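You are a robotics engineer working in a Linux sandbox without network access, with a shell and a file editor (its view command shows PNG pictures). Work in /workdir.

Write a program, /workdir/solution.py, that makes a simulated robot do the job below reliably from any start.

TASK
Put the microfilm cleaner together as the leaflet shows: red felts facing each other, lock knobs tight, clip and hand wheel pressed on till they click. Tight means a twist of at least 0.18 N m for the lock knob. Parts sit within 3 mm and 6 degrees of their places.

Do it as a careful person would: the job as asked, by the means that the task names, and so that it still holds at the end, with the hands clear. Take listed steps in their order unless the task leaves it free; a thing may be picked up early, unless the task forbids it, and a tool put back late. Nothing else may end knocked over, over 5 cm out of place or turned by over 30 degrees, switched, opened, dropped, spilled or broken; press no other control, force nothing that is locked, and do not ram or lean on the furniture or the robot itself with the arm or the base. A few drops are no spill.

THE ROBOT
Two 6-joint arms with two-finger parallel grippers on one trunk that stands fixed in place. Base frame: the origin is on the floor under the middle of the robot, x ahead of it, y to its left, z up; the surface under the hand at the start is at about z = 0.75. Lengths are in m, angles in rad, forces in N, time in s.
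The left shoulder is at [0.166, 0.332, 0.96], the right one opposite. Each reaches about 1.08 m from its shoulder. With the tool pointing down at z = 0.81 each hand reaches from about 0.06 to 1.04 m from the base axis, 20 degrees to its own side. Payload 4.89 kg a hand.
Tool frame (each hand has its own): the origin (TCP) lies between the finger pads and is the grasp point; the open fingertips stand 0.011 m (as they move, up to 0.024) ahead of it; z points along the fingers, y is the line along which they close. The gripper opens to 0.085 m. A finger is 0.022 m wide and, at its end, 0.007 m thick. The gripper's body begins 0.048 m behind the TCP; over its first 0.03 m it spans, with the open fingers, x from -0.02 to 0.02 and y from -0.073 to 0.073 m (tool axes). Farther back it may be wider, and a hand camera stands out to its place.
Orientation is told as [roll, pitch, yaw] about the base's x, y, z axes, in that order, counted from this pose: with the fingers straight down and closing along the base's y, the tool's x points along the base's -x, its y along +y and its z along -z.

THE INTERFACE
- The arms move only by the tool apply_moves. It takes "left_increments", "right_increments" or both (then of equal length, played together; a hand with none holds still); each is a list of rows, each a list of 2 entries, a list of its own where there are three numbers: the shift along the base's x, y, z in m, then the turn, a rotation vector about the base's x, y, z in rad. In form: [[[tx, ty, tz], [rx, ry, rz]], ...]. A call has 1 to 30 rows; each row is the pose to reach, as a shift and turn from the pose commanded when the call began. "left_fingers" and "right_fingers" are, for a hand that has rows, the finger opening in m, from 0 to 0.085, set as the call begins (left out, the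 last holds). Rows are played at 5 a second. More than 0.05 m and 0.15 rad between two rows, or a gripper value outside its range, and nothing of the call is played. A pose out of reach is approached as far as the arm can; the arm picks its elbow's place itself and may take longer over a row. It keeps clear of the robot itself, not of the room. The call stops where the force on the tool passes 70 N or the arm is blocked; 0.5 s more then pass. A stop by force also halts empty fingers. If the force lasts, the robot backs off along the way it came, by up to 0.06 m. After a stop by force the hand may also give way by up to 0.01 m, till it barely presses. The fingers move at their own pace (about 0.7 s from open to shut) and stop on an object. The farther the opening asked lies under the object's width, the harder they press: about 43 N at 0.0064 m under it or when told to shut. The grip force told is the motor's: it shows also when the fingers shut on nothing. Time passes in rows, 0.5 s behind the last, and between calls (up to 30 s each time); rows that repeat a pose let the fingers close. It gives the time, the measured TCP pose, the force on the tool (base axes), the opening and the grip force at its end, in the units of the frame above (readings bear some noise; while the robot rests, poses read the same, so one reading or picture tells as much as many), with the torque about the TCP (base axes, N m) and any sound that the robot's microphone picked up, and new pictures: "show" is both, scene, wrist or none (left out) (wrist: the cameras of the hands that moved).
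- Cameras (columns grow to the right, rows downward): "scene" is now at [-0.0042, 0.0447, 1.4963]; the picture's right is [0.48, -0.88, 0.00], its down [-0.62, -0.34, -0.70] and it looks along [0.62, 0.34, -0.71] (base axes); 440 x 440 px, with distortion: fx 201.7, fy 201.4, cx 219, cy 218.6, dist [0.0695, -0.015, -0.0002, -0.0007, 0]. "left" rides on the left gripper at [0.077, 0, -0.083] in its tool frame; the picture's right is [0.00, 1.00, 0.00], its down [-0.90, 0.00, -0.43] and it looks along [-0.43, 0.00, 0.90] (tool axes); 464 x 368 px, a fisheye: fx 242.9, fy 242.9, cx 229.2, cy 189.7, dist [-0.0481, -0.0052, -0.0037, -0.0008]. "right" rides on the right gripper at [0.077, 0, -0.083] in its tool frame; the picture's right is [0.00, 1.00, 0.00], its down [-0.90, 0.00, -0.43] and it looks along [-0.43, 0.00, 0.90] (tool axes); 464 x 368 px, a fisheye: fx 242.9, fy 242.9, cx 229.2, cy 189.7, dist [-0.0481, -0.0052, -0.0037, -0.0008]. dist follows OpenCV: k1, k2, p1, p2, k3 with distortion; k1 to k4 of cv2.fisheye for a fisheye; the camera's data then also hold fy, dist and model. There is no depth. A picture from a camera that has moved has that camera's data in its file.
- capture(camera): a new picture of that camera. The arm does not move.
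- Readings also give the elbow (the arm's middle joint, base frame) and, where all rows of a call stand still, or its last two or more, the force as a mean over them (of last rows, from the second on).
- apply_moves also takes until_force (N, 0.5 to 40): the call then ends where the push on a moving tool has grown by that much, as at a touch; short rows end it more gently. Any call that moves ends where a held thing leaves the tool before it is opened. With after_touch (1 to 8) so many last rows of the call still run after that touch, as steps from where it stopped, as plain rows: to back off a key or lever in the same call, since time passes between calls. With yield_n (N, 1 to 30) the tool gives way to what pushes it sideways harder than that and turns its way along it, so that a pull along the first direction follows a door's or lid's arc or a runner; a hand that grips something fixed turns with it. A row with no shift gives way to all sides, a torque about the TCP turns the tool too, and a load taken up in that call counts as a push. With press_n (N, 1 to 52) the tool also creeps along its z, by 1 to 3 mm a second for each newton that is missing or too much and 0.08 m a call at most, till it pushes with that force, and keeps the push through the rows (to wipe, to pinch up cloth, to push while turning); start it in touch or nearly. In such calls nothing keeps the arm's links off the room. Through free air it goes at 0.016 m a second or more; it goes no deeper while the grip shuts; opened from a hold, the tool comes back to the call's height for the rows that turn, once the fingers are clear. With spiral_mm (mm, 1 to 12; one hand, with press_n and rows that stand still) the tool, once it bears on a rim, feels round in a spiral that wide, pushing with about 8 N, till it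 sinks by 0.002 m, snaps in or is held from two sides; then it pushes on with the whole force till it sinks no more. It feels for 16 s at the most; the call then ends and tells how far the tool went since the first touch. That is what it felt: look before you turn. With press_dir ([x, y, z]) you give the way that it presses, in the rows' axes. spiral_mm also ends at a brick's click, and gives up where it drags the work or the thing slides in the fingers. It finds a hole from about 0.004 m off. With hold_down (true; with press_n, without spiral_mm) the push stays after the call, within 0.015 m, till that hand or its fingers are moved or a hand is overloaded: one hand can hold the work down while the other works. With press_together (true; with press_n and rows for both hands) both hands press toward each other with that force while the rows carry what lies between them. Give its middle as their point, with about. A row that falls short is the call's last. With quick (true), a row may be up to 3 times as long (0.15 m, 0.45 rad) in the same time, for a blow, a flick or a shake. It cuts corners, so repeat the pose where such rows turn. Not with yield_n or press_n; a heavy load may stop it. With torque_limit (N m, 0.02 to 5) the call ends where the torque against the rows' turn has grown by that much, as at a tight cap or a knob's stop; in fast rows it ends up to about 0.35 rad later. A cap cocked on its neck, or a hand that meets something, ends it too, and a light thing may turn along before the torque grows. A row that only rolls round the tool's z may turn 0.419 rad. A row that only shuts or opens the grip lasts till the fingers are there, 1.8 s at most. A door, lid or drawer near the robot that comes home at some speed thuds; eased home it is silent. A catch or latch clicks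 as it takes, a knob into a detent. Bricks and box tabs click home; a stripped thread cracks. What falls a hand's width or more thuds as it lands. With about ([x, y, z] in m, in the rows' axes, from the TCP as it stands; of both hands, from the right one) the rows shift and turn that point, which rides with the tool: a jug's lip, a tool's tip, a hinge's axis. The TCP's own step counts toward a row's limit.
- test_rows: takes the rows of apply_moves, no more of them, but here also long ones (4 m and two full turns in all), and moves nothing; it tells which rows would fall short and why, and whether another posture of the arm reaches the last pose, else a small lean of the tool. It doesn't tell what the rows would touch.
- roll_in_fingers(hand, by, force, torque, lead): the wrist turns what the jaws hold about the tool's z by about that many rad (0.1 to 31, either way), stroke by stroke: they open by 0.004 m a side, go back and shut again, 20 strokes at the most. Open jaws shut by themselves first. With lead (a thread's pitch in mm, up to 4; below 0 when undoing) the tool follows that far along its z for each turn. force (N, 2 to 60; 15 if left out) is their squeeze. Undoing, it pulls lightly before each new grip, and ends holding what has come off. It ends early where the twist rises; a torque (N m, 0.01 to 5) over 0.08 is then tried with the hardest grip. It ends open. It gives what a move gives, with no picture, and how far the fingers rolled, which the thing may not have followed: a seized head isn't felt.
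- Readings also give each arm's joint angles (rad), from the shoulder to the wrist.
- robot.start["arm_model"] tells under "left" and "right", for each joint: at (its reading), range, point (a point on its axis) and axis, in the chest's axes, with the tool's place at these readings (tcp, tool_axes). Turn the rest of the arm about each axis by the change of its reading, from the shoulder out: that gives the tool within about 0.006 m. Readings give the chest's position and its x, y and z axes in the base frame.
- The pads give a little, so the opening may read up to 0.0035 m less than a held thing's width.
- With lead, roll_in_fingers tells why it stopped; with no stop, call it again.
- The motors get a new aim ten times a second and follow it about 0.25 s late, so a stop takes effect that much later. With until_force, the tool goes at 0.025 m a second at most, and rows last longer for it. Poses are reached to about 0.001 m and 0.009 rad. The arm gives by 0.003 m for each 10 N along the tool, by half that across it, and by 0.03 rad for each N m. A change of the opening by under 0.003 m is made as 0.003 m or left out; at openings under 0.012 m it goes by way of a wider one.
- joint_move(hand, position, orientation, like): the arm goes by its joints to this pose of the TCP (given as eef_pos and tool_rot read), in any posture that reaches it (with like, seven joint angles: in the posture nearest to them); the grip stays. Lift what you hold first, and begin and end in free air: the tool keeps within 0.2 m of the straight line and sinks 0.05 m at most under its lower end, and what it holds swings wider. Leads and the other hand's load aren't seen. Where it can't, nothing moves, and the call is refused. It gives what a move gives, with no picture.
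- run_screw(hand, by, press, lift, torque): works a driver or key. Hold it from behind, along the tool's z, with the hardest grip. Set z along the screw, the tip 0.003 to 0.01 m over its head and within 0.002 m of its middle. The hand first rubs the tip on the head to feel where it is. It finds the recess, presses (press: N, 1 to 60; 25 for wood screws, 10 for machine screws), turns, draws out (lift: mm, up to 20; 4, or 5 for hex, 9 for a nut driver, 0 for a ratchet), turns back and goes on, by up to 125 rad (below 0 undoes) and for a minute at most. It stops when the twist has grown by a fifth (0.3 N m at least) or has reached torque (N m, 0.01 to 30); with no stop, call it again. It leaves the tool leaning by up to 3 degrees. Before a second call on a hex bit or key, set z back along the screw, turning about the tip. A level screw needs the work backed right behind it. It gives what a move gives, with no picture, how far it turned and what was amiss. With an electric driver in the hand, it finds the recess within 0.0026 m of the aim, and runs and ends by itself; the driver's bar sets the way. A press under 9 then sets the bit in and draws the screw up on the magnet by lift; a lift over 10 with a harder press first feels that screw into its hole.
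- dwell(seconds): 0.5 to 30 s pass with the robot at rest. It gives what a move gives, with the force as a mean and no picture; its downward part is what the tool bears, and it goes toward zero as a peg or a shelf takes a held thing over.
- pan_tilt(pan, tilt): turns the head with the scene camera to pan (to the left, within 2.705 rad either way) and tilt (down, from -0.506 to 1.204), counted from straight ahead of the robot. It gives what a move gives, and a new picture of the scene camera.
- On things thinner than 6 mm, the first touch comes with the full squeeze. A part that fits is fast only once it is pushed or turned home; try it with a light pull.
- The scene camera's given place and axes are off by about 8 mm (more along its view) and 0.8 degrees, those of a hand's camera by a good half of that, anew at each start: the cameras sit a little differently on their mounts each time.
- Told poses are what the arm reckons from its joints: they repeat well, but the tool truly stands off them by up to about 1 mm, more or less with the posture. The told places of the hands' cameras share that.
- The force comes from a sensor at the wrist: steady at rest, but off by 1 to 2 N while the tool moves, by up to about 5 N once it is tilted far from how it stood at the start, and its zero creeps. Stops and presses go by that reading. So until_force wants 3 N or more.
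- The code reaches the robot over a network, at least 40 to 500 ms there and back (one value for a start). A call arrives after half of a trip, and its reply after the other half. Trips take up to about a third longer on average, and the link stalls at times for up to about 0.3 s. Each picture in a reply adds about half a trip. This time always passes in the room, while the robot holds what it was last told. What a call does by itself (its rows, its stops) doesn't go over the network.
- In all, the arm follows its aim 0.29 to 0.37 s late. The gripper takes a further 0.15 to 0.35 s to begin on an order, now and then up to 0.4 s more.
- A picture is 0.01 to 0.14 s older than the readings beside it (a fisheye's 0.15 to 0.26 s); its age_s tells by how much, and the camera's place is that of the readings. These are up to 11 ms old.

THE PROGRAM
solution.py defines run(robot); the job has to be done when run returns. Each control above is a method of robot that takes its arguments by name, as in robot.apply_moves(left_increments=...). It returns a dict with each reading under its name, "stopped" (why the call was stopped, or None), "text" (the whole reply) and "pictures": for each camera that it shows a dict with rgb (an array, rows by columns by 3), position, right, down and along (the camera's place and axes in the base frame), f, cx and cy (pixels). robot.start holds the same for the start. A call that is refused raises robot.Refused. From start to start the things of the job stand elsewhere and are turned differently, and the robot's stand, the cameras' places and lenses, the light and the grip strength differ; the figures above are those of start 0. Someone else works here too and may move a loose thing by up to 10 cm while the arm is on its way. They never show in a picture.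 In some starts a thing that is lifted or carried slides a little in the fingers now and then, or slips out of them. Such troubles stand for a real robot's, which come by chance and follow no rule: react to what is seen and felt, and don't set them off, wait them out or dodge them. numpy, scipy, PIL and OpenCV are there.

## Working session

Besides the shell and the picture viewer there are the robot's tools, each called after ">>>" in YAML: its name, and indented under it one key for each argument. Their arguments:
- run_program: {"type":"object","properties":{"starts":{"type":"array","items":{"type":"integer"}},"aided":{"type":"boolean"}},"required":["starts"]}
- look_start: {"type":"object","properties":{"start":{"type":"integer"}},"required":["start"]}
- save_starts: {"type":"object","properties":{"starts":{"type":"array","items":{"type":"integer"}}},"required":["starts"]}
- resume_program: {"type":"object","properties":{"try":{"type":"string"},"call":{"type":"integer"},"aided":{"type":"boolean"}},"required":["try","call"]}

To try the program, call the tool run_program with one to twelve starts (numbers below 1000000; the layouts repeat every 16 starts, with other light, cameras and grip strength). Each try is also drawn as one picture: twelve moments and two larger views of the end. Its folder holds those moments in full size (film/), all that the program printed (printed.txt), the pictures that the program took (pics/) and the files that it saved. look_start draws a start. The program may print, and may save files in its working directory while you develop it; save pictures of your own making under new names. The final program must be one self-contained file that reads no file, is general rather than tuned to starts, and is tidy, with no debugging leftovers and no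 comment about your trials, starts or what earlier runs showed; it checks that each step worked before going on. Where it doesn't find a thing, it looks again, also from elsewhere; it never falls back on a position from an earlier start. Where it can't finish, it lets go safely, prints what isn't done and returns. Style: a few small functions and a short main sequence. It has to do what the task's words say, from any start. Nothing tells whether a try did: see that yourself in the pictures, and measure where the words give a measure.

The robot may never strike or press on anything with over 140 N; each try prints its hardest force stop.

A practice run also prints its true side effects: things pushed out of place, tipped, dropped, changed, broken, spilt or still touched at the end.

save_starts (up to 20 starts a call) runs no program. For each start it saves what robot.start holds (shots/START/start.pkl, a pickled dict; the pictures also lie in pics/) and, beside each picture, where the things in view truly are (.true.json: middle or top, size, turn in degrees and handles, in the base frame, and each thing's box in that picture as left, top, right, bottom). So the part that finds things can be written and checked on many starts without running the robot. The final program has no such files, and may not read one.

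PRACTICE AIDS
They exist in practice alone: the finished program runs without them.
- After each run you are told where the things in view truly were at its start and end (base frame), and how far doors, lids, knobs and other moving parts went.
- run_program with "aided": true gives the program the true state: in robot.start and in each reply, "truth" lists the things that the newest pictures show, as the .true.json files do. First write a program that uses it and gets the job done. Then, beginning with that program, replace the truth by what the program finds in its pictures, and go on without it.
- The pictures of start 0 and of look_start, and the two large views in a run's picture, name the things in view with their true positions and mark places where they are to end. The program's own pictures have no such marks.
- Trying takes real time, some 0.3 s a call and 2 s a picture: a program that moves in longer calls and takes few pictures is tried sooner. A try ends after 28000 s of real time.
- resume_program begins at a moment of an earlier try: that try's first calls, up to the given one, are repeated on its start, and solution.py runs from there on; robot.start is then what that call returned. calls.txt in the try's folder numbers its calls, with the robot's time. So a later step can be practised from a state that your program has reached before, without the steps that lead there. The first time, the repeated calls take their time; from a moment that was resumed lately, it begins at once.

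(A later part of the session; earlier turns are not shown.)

View /tmp/b.png

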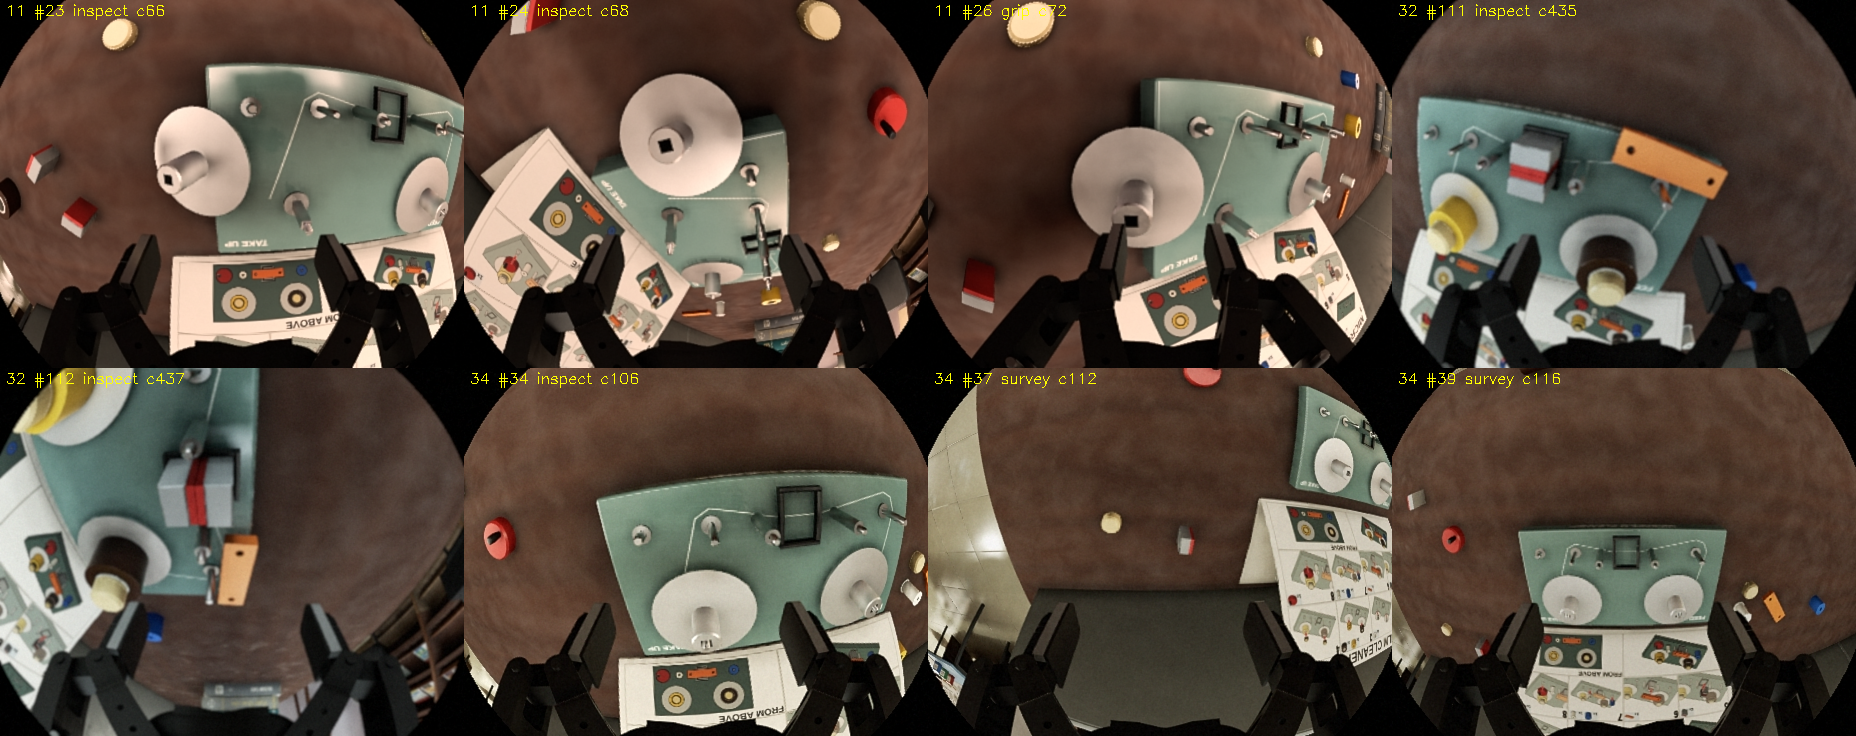

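View /tmp/a.png

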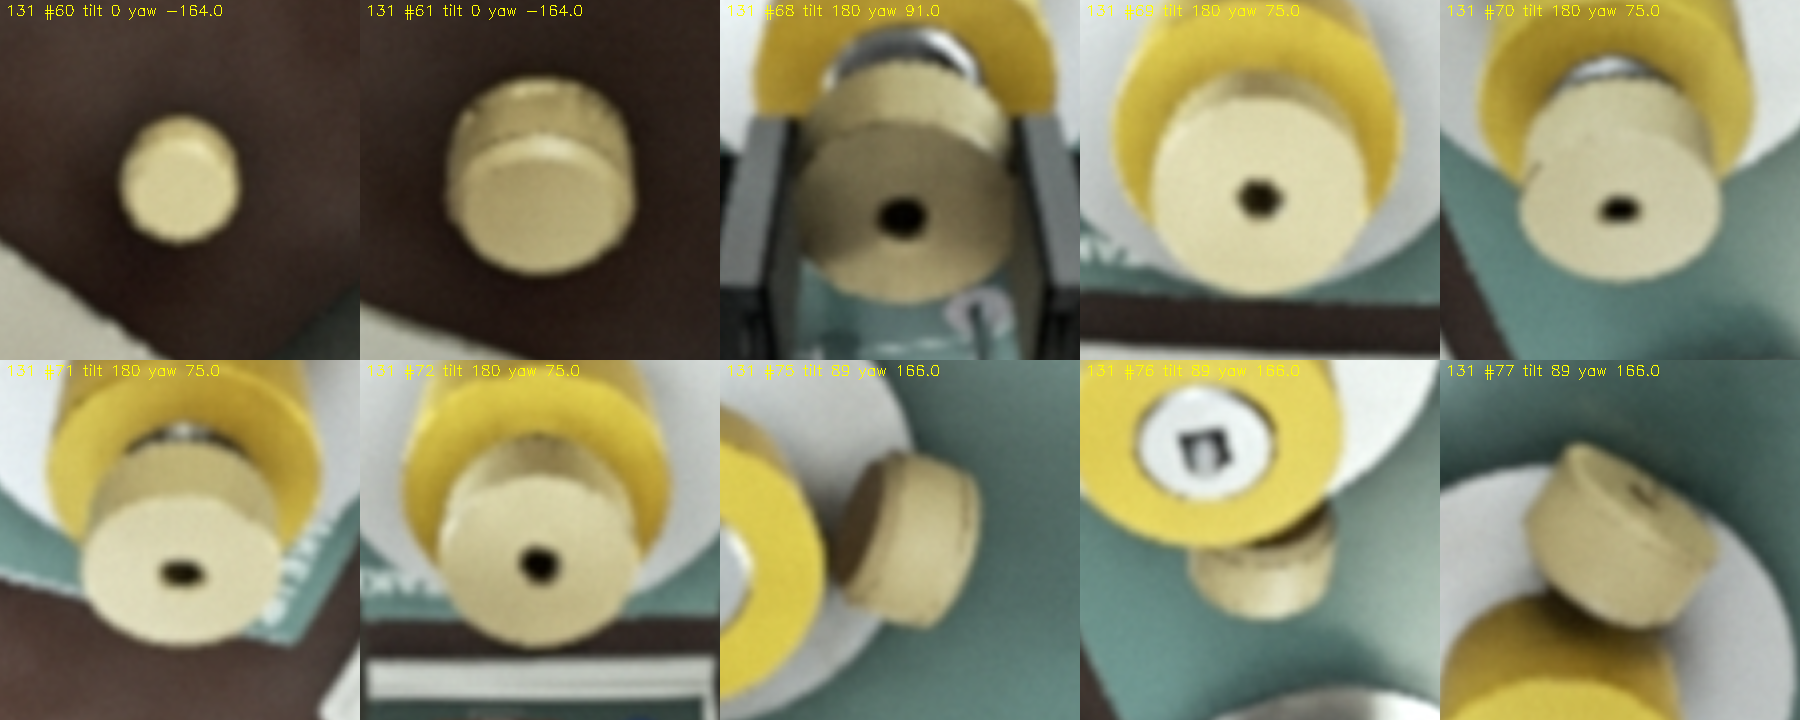

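```bash
cd /workdir && wc -l src/*.py && cat src/a_model.py src/b_arm.py src/c_view.py
```

```text
  214 src/a_model.py
  188 src/b_arm.py
   72 src/c_view.py
  120 src/d_deck.py
   75 src/e_fit.py
  250 src/f_find.py
  118 src/g_look.py
  194 src/h_take.py
  161 src/i_steps.py
   52 src/j_main.py
 1444 total
"""Puts the microfilm cleaner together with the left arm, in the order of the leaflet.

Poses are 4 x 4 matrices in the base frame. The hand's frame sits at the TCP, with z up the
fingers, y along their closing line and the camera on the -x side. A part's frame sits in the
middle of its foot. The deck's frame sits in the middle of its top, x towards the leaflet.
"""
from collections import Counter, namedtuple
from contextlib import suppress
from copy import copy
from functools import cached_property, lru_cache
from itertools import islice, product

import cv2
import numpy as np
from scipy.ndimage import gaussian_filter1d
from scipy.optimize import least_squares
from scipy.spatial.transform import Rotation

MM = 0.001
PI = np.pi
TABLE_Z = 0.75
DECK_HEIGHT = 0.03
THREAD_PITCH = 1 * MM
TIGHT = 0.27        # N m: the twist of 0.18 that is asked for, with a margin
MOST_TRIES = 12     # for one step


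class Trouble(Exception):
    """A step did not work."""


# ---------------------------------------------------------------- geometry

def pose(x=0.0, y=0.0, z=0.0, yaw=0.0, pitch=0.0, roll=0.0):
    """A pose, or an array of poses if the arguments are arrays."""
    values = np.stack(np.broadcast_arrays(x, y, z, roll, pitch, yaw), -1)
    T = np.zeros(values.shape[:-1] + (4, 4))
    T[..., :3, :3] = Rotation.from_euler('xyz', values[..., 3:]).as_matrix()
    T[..., :3, 3], T[..., 3, 3] = values[..., :3], 1
    return T


def apply(T, points):
    return np.asarray(points) @ T[:3, :3].T + T[:3, 3]


def inverse(T):
    return np.linalg.inv(T)


def raised(T, dz):
    return pose(z=dz) @ T


def turned(T, axis, angle):
    """T turned about the plumb line through another pose."""
    centre = pose(*axis[:3, 3])
    return centre @ pose(yaw=angle) @ inverse(centre) @ T


def wrap(angle):
    return (angle + PI) % (2 * PI) - PI


def yaw_of(T):
    return np.arctan2(T[1, 0] - T[0, 1], T[0, 0] + T[1, 1])


def tilt_of(T):
    return np.arccos(np.clip(T[2, 2], -1, 1))


def apart(A, B):
    return np.linalg.norm(A[:3, 3] - B[:3, 3])


def unit(v):
    return v / (np.linalg.norm(v, axis=-1, keepdims=True) + 1e-12)


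def grid(xs, ys, zs=(0.0,)):
    return np.stack(np.meshgrid(xs, ys, zs, indexing='ij'), -1).reshape(-1, 3)


Solid = namedtuple('Solid', 'round centre half colour')


def box(dx, dy, z0, z1, colour=None, x=0.0, y=0.0):
    """An upright box, given in mm."""
    return Solid(False, np.array([x, y, (z0 + z1) / 2]) * MM, np.array([dx, dy, z1 - z0]) * MM / 2, colour)


def disc(d, z0, z1, colour=None, x=0.0, y=0.0):
    """An upright cylinder, given in mm."""
    return box(d, d, z0, z1, colour, x, y)._replace(round=True)


def distance(solids, points):
    """Signed distance from points to the nearest of the solids."""
    nearest = np.inf
    for s in solids:
        q = np.abs(points - s.centre)
        if s.round:
            q = np.stack([np.hypot(q[..., 0], q[..., 1]), q[..., 2]], -1) - s.half[1:]
        else:
            q = q - s.half
        nearest = np.minimum(nearest, np.linalg.norm(np.maximum(q, 0), axis=-1) + np.minimum(q.max(-1), 0))
    return nearest


def outline(s, end, n):
    """The polygon of a solid's foot (end -1) or top (end 1)."""
    a = np.arange(n) * 2 * PI / n
    ring = np.c_[np.cos(a), np.sin(a)]
    return s.centre + s.half * np.c_[ring if s.round else ring / np.abs(ring).max(1, keepdims=True), np.full(n, end)]


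def rim(s, z, n):
    """Points round a solid's side at height z, clear of its corners, with their outward normals."""
    if s.round:
        a = (np.arange(n) + 0.5) * 2 * PI / n
        normal = np.c_[np.cos(a), np.sin(a), 0 * a]
        points = normal * s.half
    else:
        normal = np.repeat([[1, 0, 0], [0, 1, 0], [-1, 0, 0], [0, -1, 0]], n // 4, 0).astype(float)
        along = np.tile(np.linspace(-0.75, 0.75, n // 4), 4)[:, None] * np.cross([0, 0, 1], normal)
        points = (normal + along) * s.half
    return points + [s.centre[0], s.centre[1], z], normal


# ---------------------------------------------------------------- the kit

# solids: the first is the one that the jaws take; grip_z: the TCP's height over the foot in a grip;
# symmetry: how many turns about its axis leave the part as it was (0: any); reversible: whether it
# is the same upside down
Kind = namedtuple('Kind', 'solids holes grip_z symmetry reversible')
KINDS = {
    'film platter': Kind([disc(25.2, 3, 38, 'grey'), disc(22.6, 38, 39, 'grey'), disc(100.6, 0, 3, 'grey')],
                         [box(8.3, 8.3, 0, 39)], 37 * MM, 4, False),
    'film roll': Kind([disc(57, 0.5, 34.5, 'dark'), disc(33, 0, 35, 'grey')], [disc(25.6, 0, 35)], 35 * MM, 0, True),
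    'empty core': Kind([disc(50, 0, 35, 'yellow')], [disc(25.6, 0, 35)], 35 * MM, 0, True),
    'lock knob': Kind([disc(32, 0.5, 15.3, 'brass'), disc(26.2, 0, 18.5, 'brass')], [disc(7, 0, 9)], 28 * MM, 0, False),
    'felt pad block': Kind([box(15.6, 30.2, 0, 40.3, 'grey', x=-2.2), box(4.4, 28.3, 0.6, 40, 'red', x=7.8)],
                           [], 46 * MM, 1, True),
    'pad clip': Kind([box(96, 28, 0, 12, 'orange')],
                     [disc(6.5, 0, 12, x=37), disc(6.5, 0, 12, x=-37)], 27 * MM, 2, True),
    'dust roller': Kind([disc(34, 0, 39, 'blue')], [disc(8.4, 0, 39)], 38 * MM, 0, True),
    'guide roller': Kind([disc(20, 1.5, 40, 'grey'), disc(24, 40, 41, 'grey'), disc(24.4, 0.5, 1.5, 'grey')],
                         [disc(6.2, 0.5, 41)], 40 * MM, 0, True),
    'hand wheel': Kind([disc(50.4, 1.8, 16.6, 'red'), disc(45, 0, 19.8, 'red'), disc(8.5, 19.8, 40, 'dark', x=16)],
                       [], 27 * MM, 1, False),
}

DECK = [box(180, 320, -30, 0), box(50, 39, 0, 8, x=-54, y=5),
        disc(11, 0, 47.5, x=33, y=85), disc(11, 0, 47.5, x=33, y=-85),
        disc(11, 0, 50, x=-54, y=42), disc(11, 0, 50, x=-54, y=-32),
        disc(7.5, 0, 39, x=-54, y=110), disc(5.5, 0, 39, x=-54, y=-70), disc(7, 0, 18, x=-54, y=-126)]
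FILM_PATH = np.array([[26.4, 113.9], [-53.9, 129.2], [-68.1, 123], [-73, 110.1], [-54, 25], [-54, -15],
                      [-67, -70], [-59.9, -81.9], [20, -107.6]]) * MM

# The leaflet is a tent card; its frame lies in the sloping face, x up from the middle of its foot.
LEAFLET_SLOPE = pose(pitch=-np.radians(63))
LEAFLET = [box(297, 420, -300, 0, x=148.5)]
DIVIDER = [box(1000, 3000, -30, 1000, x=500)]

# seat: the part's place in the deck's frame; entry: how far above that it meets its pin or slot;
# rest: how far above it the part stops till it is screwed or pressed home
Step = namedtuple('Step', 'words name seat entry rest')


def make_step(words, name, x, y, z, top, yaw=0, rest=0):
    return Step(words, name, pose(x * MM, y * MM, z * MM, np.radians(yaw)), (top - z) * MM, rest * MM)


STEPS = [
    make_step('feed platter', 'film platter', 33, 85, 3, 47.5),
    make_step('take-up platter', 'film platter', 33, -85, 3, 47.5),
    make_step('film roll', 'film roll', 33, 85, 6, 47.5),
    make_step('empty core', 'empty core', 33, -85, 6, 47.5),
    make_step('feed lock knob', 'lock knob', 33, 85, 42, 47.5, rest=5.5),
    make_step('take-up lock knob', 'lock knob', 33, -85, 42, 47.5, rest=5.5),
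    make_step('far felt', 'felt pad block', -43.6, 5, 0, 8, yaw=180),
    make_step('near felt', 'felt pad block', -64.4, 5, 0, 8),
    make_step('pad clip', 'pad clip', -54, 5, 41, 50, yaw=90, rest=2),
    make_step('dust roller', 'dust roller', -54, 110, 3, 39),
    make_step('guide roller', 'guide roller', -54, -70, 3, 39),
    make_step('hand wheel', 'hand wheel', -54, -126, 3, 18, yaw=-90, rest=2),
]


class Part:
    """One part of the kit, where it was last seen, and how well it showed there."""

    def __init__(self, name, T, score=1.0, step=None):
        self.name, self.kind, self.T, self.score, self.step = name, KINDS[name], T, score, step
        self.hull = np.vstack([outline(s, end, 16) for s in self.kind.solids for end in (-1, 1)])
        self.height = self.hull[:, 2].max()
        self.radius = np.hypot(self.hull[:, 0], self.hull[:, 1]).max()
        self.views = []     # the pictures that its pose rests on
        self.grasp = self.width = None

    def middle(self):
        return apply(self.T, [0, 0, self.height / 2])

    def flipped(self, T):
        return T @ pose(z=self.height, roll=PI)

    def resting(self, T, level=TABLE_Z):
        """T raised or lowered till the part's lowest point lies at this level."""
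        return raised(T, level - apply(T, self.hull)[:, 2].min())

    def overlaps(self, other):
        return min(distance(a.kind.solids, apply(inverse(a.T) @ b.T, np.vstack([b.hull, b.hull.mean(0)]))).min()
                   for a, b in ((self, other), (other, self))) < 0


# ---------------------------------------------------------------- the arm

ROLL_LIMIT = 2.8     # of the last joint
STRETCH = 0.803      # of upper arm and forearm together, short of a straight elbow
BERTH = 0.013        # kept round hand and load in free air
PAD = 0.015          # from the TCP down to where the pads take a part
OPEN = 0.085
CAMERA = np.array([-0.077, 0.0, 0.083])


def tip_depth(opening):
    """How far the fingertips stand below the TCP."""
    return np.sqrt(0.05715 ** 2 - (opening / 2 - 0.005) ** 2) - 0.0321


@lru_cache(None)
def hand_balls(opening):
    """Rows of x, y, z, radius that fill the hand, in its own frame."""
    w, tip = opening / 2 / MM, -tip_depth(opening) / MM
    half = [(x, w + 3.5, tip + 3.5, 3.5) for x in (-7.5, 0, 7.5)]
    half += [(x, w + 6.5, tip + z, 6.5) for x in (-4.5, 4.5) for z in (13, 23, 33)]
    half += [(0, w + 13, tip + 52, 15), (0, (w + 68) / 2, tip + 65, 20), (0, 50, 66, 20), (0, 35, 85, 25)]
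    body = [(0, 0, 75, 28), (0, 0, 110, 42), (0, 0, 150, 42), (0, 0, 190, 46), (0, 0, 242, 60),
            (-50, 0, 100, 26), (-76, 0, 96, 28), (34, 0, 112, 20)]
    return np.array(half + [(x, -y, z, r) for x, y, z, r in half] + body) * MM


class Hand:
    """The left arm with its gripper and camera."""

    def __init__(self, robot):
        self.robot, self.reply = robot, robot.start
        self.base = np.add(robot.start['chest position'], robot.start['arm_model']['left']['point'][0])
        self.aim = self.measured()
        self.mount = np.zeros(6)
        self.fast = False       # whether the part in work has clicked home or come tight

    def measured(self):
        roll, pitch, yaw = self.reply['left_tool_rot']
        return pose(*self.reply['left_eef_pos'], yaw, pitch, roll)

    def opening(self):
        return self.reply['left_opening']

    def heading(self, T):
        """The direction of the arm's plane when the hand is at T."""
        x, y = (apply(T, [0, 0, 0.242]) - self.base)[:2]
        return np.arctan2(y, x) + np.arcsin(min(1, 0.134 / np.hypot(x, y)))

    def roll(self, T):
        """The angle of the last joint when the hand is at T."""
        heading = self.heading(T)
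        return np.arctan2(*np.array([-np.sin(heading), np.cos(heading)]) @ T[:2, :2])

    def balls(self, T, opening):
        """Rows of x, y, z, radius that fill wrist, forearm and hand at T; the first is the wrist's first joint."""
        heading, roll, hand = self.heading(T), self.roll(T), hand_balls(opening)
        second = apply(T, [-0.1 * np.cos(roll), 0.1 * np.sin(roll), 0.242])
        first = second + 0.127 * np.array([-np.sin(heading), np.cos(heading), 0])
        forearm = first - 0.08 * unit(first - self.base)
        arm = [[*first, 0.062], [*(first + second) / 2, 0.05], [*second, 0.062], [*forearm, 0.055]]
        return np.vstack([arm, np.c_[apply(T, hand[:, :3]), hand[:, 3]]])

    def between(self, A, B, step=0.04, turn=0.135):
        """Poses from A to B, turning the way round that the last joint allows."""
        yaws = [self.heading(T) + self.roll(T) for T in (A, B)]
        leans = [Rotation.from_matrix((T @ pose(yaw=-yaw))[:3, :3]).as_rotvec() for T, yaw in zip((A, B), yaws)]
        angle = np.linalg.norm(leans[1] - leans[0]) + abs(yaws[1] - yaws[0])
        t = np.linspace(0, 1, int(max(apart(A, B) / step, angle / turn)) + 2)[1:]
        poses = pose(*(A[:3, 3] + np.outer(t, (B - A)[:3, 3])).T, yaws[0] + t * (yaws[1] - yaws[0]))
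        poses[:, :3, :3] = Rotation.from_rotvec(leans[0] + np.outer(t, leans[1] - leans[0])).as_matrix() @ poses[:, :3, :3]
        return list(poses)

    def play(self, poses, opening=None, **options):
        """Moves through the poses; tells whether the move was stopped."""
        if opening is not None:
            options['left_fingers'] = float(min(opening, OPEN))
        for i in range(0, len(poses), 30):
            rows = [[(T - self.aim)[:3, 3].tolist(),
                     Rotation.from_matrix(T[:3, :3] @ self.aim[:3, :3].T).as_rotvec().tolist()]
                    for T in poses[i:i + 30]]
            self.reply = self.robot.apply_moves(left_increments=rows, **options)
            self.fast |= 'snap' in str(self.reply.get('heard'))
            self.aim = self.measured() if self.reply['stopped'] or 'press_n' in options else poses[i:i + 30][-1]
            if self.reply['stopped']:
                return True
        return False

    def move(self, T, opening=None, step=0.04, turn=0.135, **options):
        return self.play(self.between(self.aim, T, step, turn), opening, **options)

    def feel(self, T, force=6):
        """Moves gently to T; tells whether something stopped the hand."""
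        return self.move(T, step=0.004, until_force=force)

    def follow(self, corners, opening=None):
        """Moves through free air from corner to corner."""
        poses = [self.aim]
        for T in corners:
            if not np.allclose(T, poses[-1], atol=1e-4):
                poses += self.between(poses[-1], T, 0.045, 0.14)
        if self.play(poses[1:] + poses[-1:], opening):
            raise Trouble(f'the arm was {self.reply["stopped"]}')

    def grip(self, opening):
        self.play([self.aim], opening)
        return self.opening()

    def look(self):
        picture = self.robot.capture(camera='left')['pictures']['left']
        return View(picture, self.mount, self.measured(), self.opening())


class Bench:
    """What is known to stand on the table, and the hand's way among it."""

    def __init__(self, hand):
        self.hand = hand
        self.deck = self.leaflet = self.divider = None
        self.loose, self.fitted = [], []
        self.trail = {}         # for each step that was begun, its part as last known
        self.load = None        # the part that the fingers carry

    def steps_left(self):
        return [step for step in STEPS if not any(part.step is step for part in self.fitted)]

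    def gaps(self, balls, without=None):
        """The room round each ball; leaflet and divider are given a wider berth than the kit."""
        things = [(self.leaflet, LEAFLET, 0.006), (self.divider, DIVIDER, 0.006), (self.deck, DECK, 0)]
        things += [(p.T, p.kind.solids, 0) for p in self.loose + self.fitted if p not in (without, self.load)]
        gaps = [distance(solids, apply(inverse(T), balls[..., :3])) - berth for T, solids, berth in things]
        return np.min(gaps, 0) - balls[..., 3]

    def swept(self, poses, opening):
        """For each pose, the balls that fill the arm and its load."""
        hull = apply(inverse(self.load.grasp), self.load.hull) if self.load else np.zeros((0, 3))
        return np.array([np.vstack([self.hand.balls(T, opening), np.c_[apply(T, hull), 0 * hull[:, 0]]]) for T in poses])

    def clearance(self, balls, without=None):
        """The least room of each set of balls, to the end of the arm's reach too; a little is enough over the table."""
        span = np.linalg.norm(balls[..., 0, :3] - self.hand.base, axis=-1)
        table = 4 * ((balls[..., 2] - balls[..., 3]).min(-1) - TABLE_Z - MM)
        return np.min([self.gaps(balls, without).min(-1), table, 2 * (STRETCH - span), span - 0.2], 0)

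    def room(self, poses, opening, without=None):
        """The least room that the arm has at these poses."""
        turn = ROLL_LIMIT - max(abs(self.hand.roll(T)) for T in poses)
        return min(turn, self.clearance(self.swept(poses, opening), without).min())

    def above(self, T, opening):
        """The lowest pose straight over T from which the hand can move off sideways or shut."""
        poses = [raised(T, dz) for dz in np.arange(0.01, 0.12, 0.005)]
        balls = np.hstack([self.swept(poses, opening), self.swept(poses, opening if self.load else 0)])
        room = self.clearance(balls).clip(max=BERTH)
        room[(balls[..., 2] - balls[..., 3]).min(1) < TABLE_Z + 0.05] = -1
        return poses[np.argmax(room > room.max() - MM)]

    def route(self, goal, back, opening, berth):
        """A way to the goal, drawn back towards the robot so far, that rises only where it must."""
        start, hand = self.hand.aim, self.hand
        corners = [start] + [pose(*-back * self.deck[:3, 0]) @ T for T in (start, goal)] * (back > 0) + [goal]
        poses = np.array([start] + [T for A, B in zip(corners, corners[1:]) for T in hand.between(A, B, 0.022)])
        places = poses[:, :3, 3].copy()
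        if self.load:
            poses[:, 2, 3] = places[:, 2].min()
        rises = np.arange(0, 0.16, 0.008)
        room = self.clearance(self.swept(poses, opening) + rises[:, None, None, None] * [0, 0, 1, 0]).clip(max=berth)
        need = rises[np.argmax(room > room.max(0) - MM, 0)] + poses[:, 2, 3]
        need[[0, -1]] = places[[0, -1], 2]
        way = np.cumsum(np.r_[0, np.linalg.norm(np.diff(places, axis=0), axis=1).clip(0.01)])
        poses[:, 2, 3] = (need - np.abs(way[:, None] - way)).max(1)
        room = min(BERTH, self.room(poses[1:], opening))
        return list(poses), room, poses[:, 2, 3].max() + back / 5 - 30 * room

    def travel(self, goal, opening=None):
        """Takes the hand to the goal by a clear way."""
        width = max(self.hand.opening(), opening or 0)
        routes = []
        for berth, back in product((BERTH, BERTH / 2), (0, 0.08, 0.16, 0.26)):
            routes.append(self.route(goal, back, width, berth))
            poses, room, _ = min(routes, key=lambda route: route[2])
            if room > berth - MM and max(T[2, 3] for T in poses) < max(goal[2, 3], self.hand.aim[2, 3]) + 0.03:
                break
        if room < min(0, self.room([self.hand.aim], width)):
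            raise Trouble('there is no clear way for the hand')
        self.hand.follow(poses[::1 if self.load else 2] + [goal], opening)


# ---------------------------------------------------------------- pictures

class View:
    """A picture of the hand's fisheye camera; mount corrects the camera's told place and axes."""

    def __init__(self, picture, mount, hand, opening):
        self.rgb = picture['rgb'].astype(np.float32)
        self.focal = np.array([picture['f'], picture['fy']])
        self.centre = np.array([picture['cx'], picture['cy']])
        self.bend = np.r_[np.asarray(picture['dist'])[::-1], 1]
        u, _, v = np.linalg.svd(np.array([picture['right'], picture['down'], picture['along']]).T)
        self.told = np.array(picture['position']), u @ v
        self.hand = hand
        self.clear = self.table = self.remount(mount).open_view(opening)

    def remount(self, mount):
        place, axes = self.told
        self.place, self.axes = place + axes @ mount[:3], axes @ Rotation.from_rotvec(mount[3:]).as_matrix()
        return self

    def project(self, points):
        q = (points - self.place) @ self.axes
        side = np.hypot(q[..., :1], q[..., 1:2]) + 1e-12
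        angle = np.arctan2(side, q[..., 2:]).clip(0, 1.3)
        return q[..., :2] * (angle * np.polyval(self.bend, angle ** 2) / side) * self.focal + self.centre

    def paint(self, mask, T, solids, value=0):
        """Fills the mask where the solids show."""
        for s in solids:
            low, high = (self.project(apply(T, outline(s, end, 48))).round().astype(np.int32) for end in (-1, 1))
            for polygon in (low, high, *np.stack([low, high, np.roll(high, 1, 0), np.roll(low, 1, 0)], 1)):
                cv2.fillPoly(mask, [polygon], value)

    def open_view(self, opening):
        """One at the pixels that show the room, zero at the rim and where the hand itself shows."""
        w, tip = opening / 2 / MM, -tip_depth(opening) / MM
        hand = [box(56, 50, 60, 80)]
        for side in (-1, 1):
            hand += [box(23, 9, tip - 1, tip + 38, y=side * (w + 3.7)),
                     box(24, 14, tip + 20, tip + 40, y=side * (w + 12)),
                     box(40, 34, tip + 44, 80, y=side * (w + 10)),
                     box(26, 50 - w / 2, tip + 55, 85, y=side * (w / 4 + 50))]
        mask = np.zeros(self.rgb.shape[:2], np.float32)
        cv2.circle(mask, self.centre.astype(int).tolist(), int(0.92 * self.focal[0]), 1, -1)
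        self.paint(mask, self.hand, hand)
        return np.pad(mask[3:-3, 3:-3], 3)

    def blocked(self, points):
        return sample(self.clear, self.project(points)) < 0.99

    @cached_property
    def balanced(self):
        """The picture with the table in its usual brown; a colour cast is weaker in the highlights."""
        r, g, _ = self.rgb.transpose(2, 0, 1)
        brown = (r > 1.05 * g) & (r < 1.9 * g) & (g > 15) & (g < 130)
        pixels = self.rgb[brown & ((self.table if self.table[brown].sum() > 2000 else self.clear) > 0)]
        gains = np.float32([85, 64, 55]) / np.median(pixels, 0) if len(pixels) else np.ones(3, np.float32)
        return self.rgb * (gains / np.sqrt(gains[1])) ** (1 - 0.65 * (self.rgb / 255) ** 2)


def sample(image, pixels):
    """The image's values at these pixels; zero outside it."""
    flat = pixels.reshape(-1, 2).astype(np.float32)
    rows = np.resize(flat, (len(flat) // 1024 + 1, 1024, 2))
    values = cv2.remap(image, rows, None, cv2.INTER_LINEAR)
    return values.reshape(-1, *image.shape[2:])[:len(flat)].reshape(pixels.shape[:-1] + image.shape[2:])


def blur(image, width):
    return cv2.GaussianBlur(image, (0, 0), width)
```

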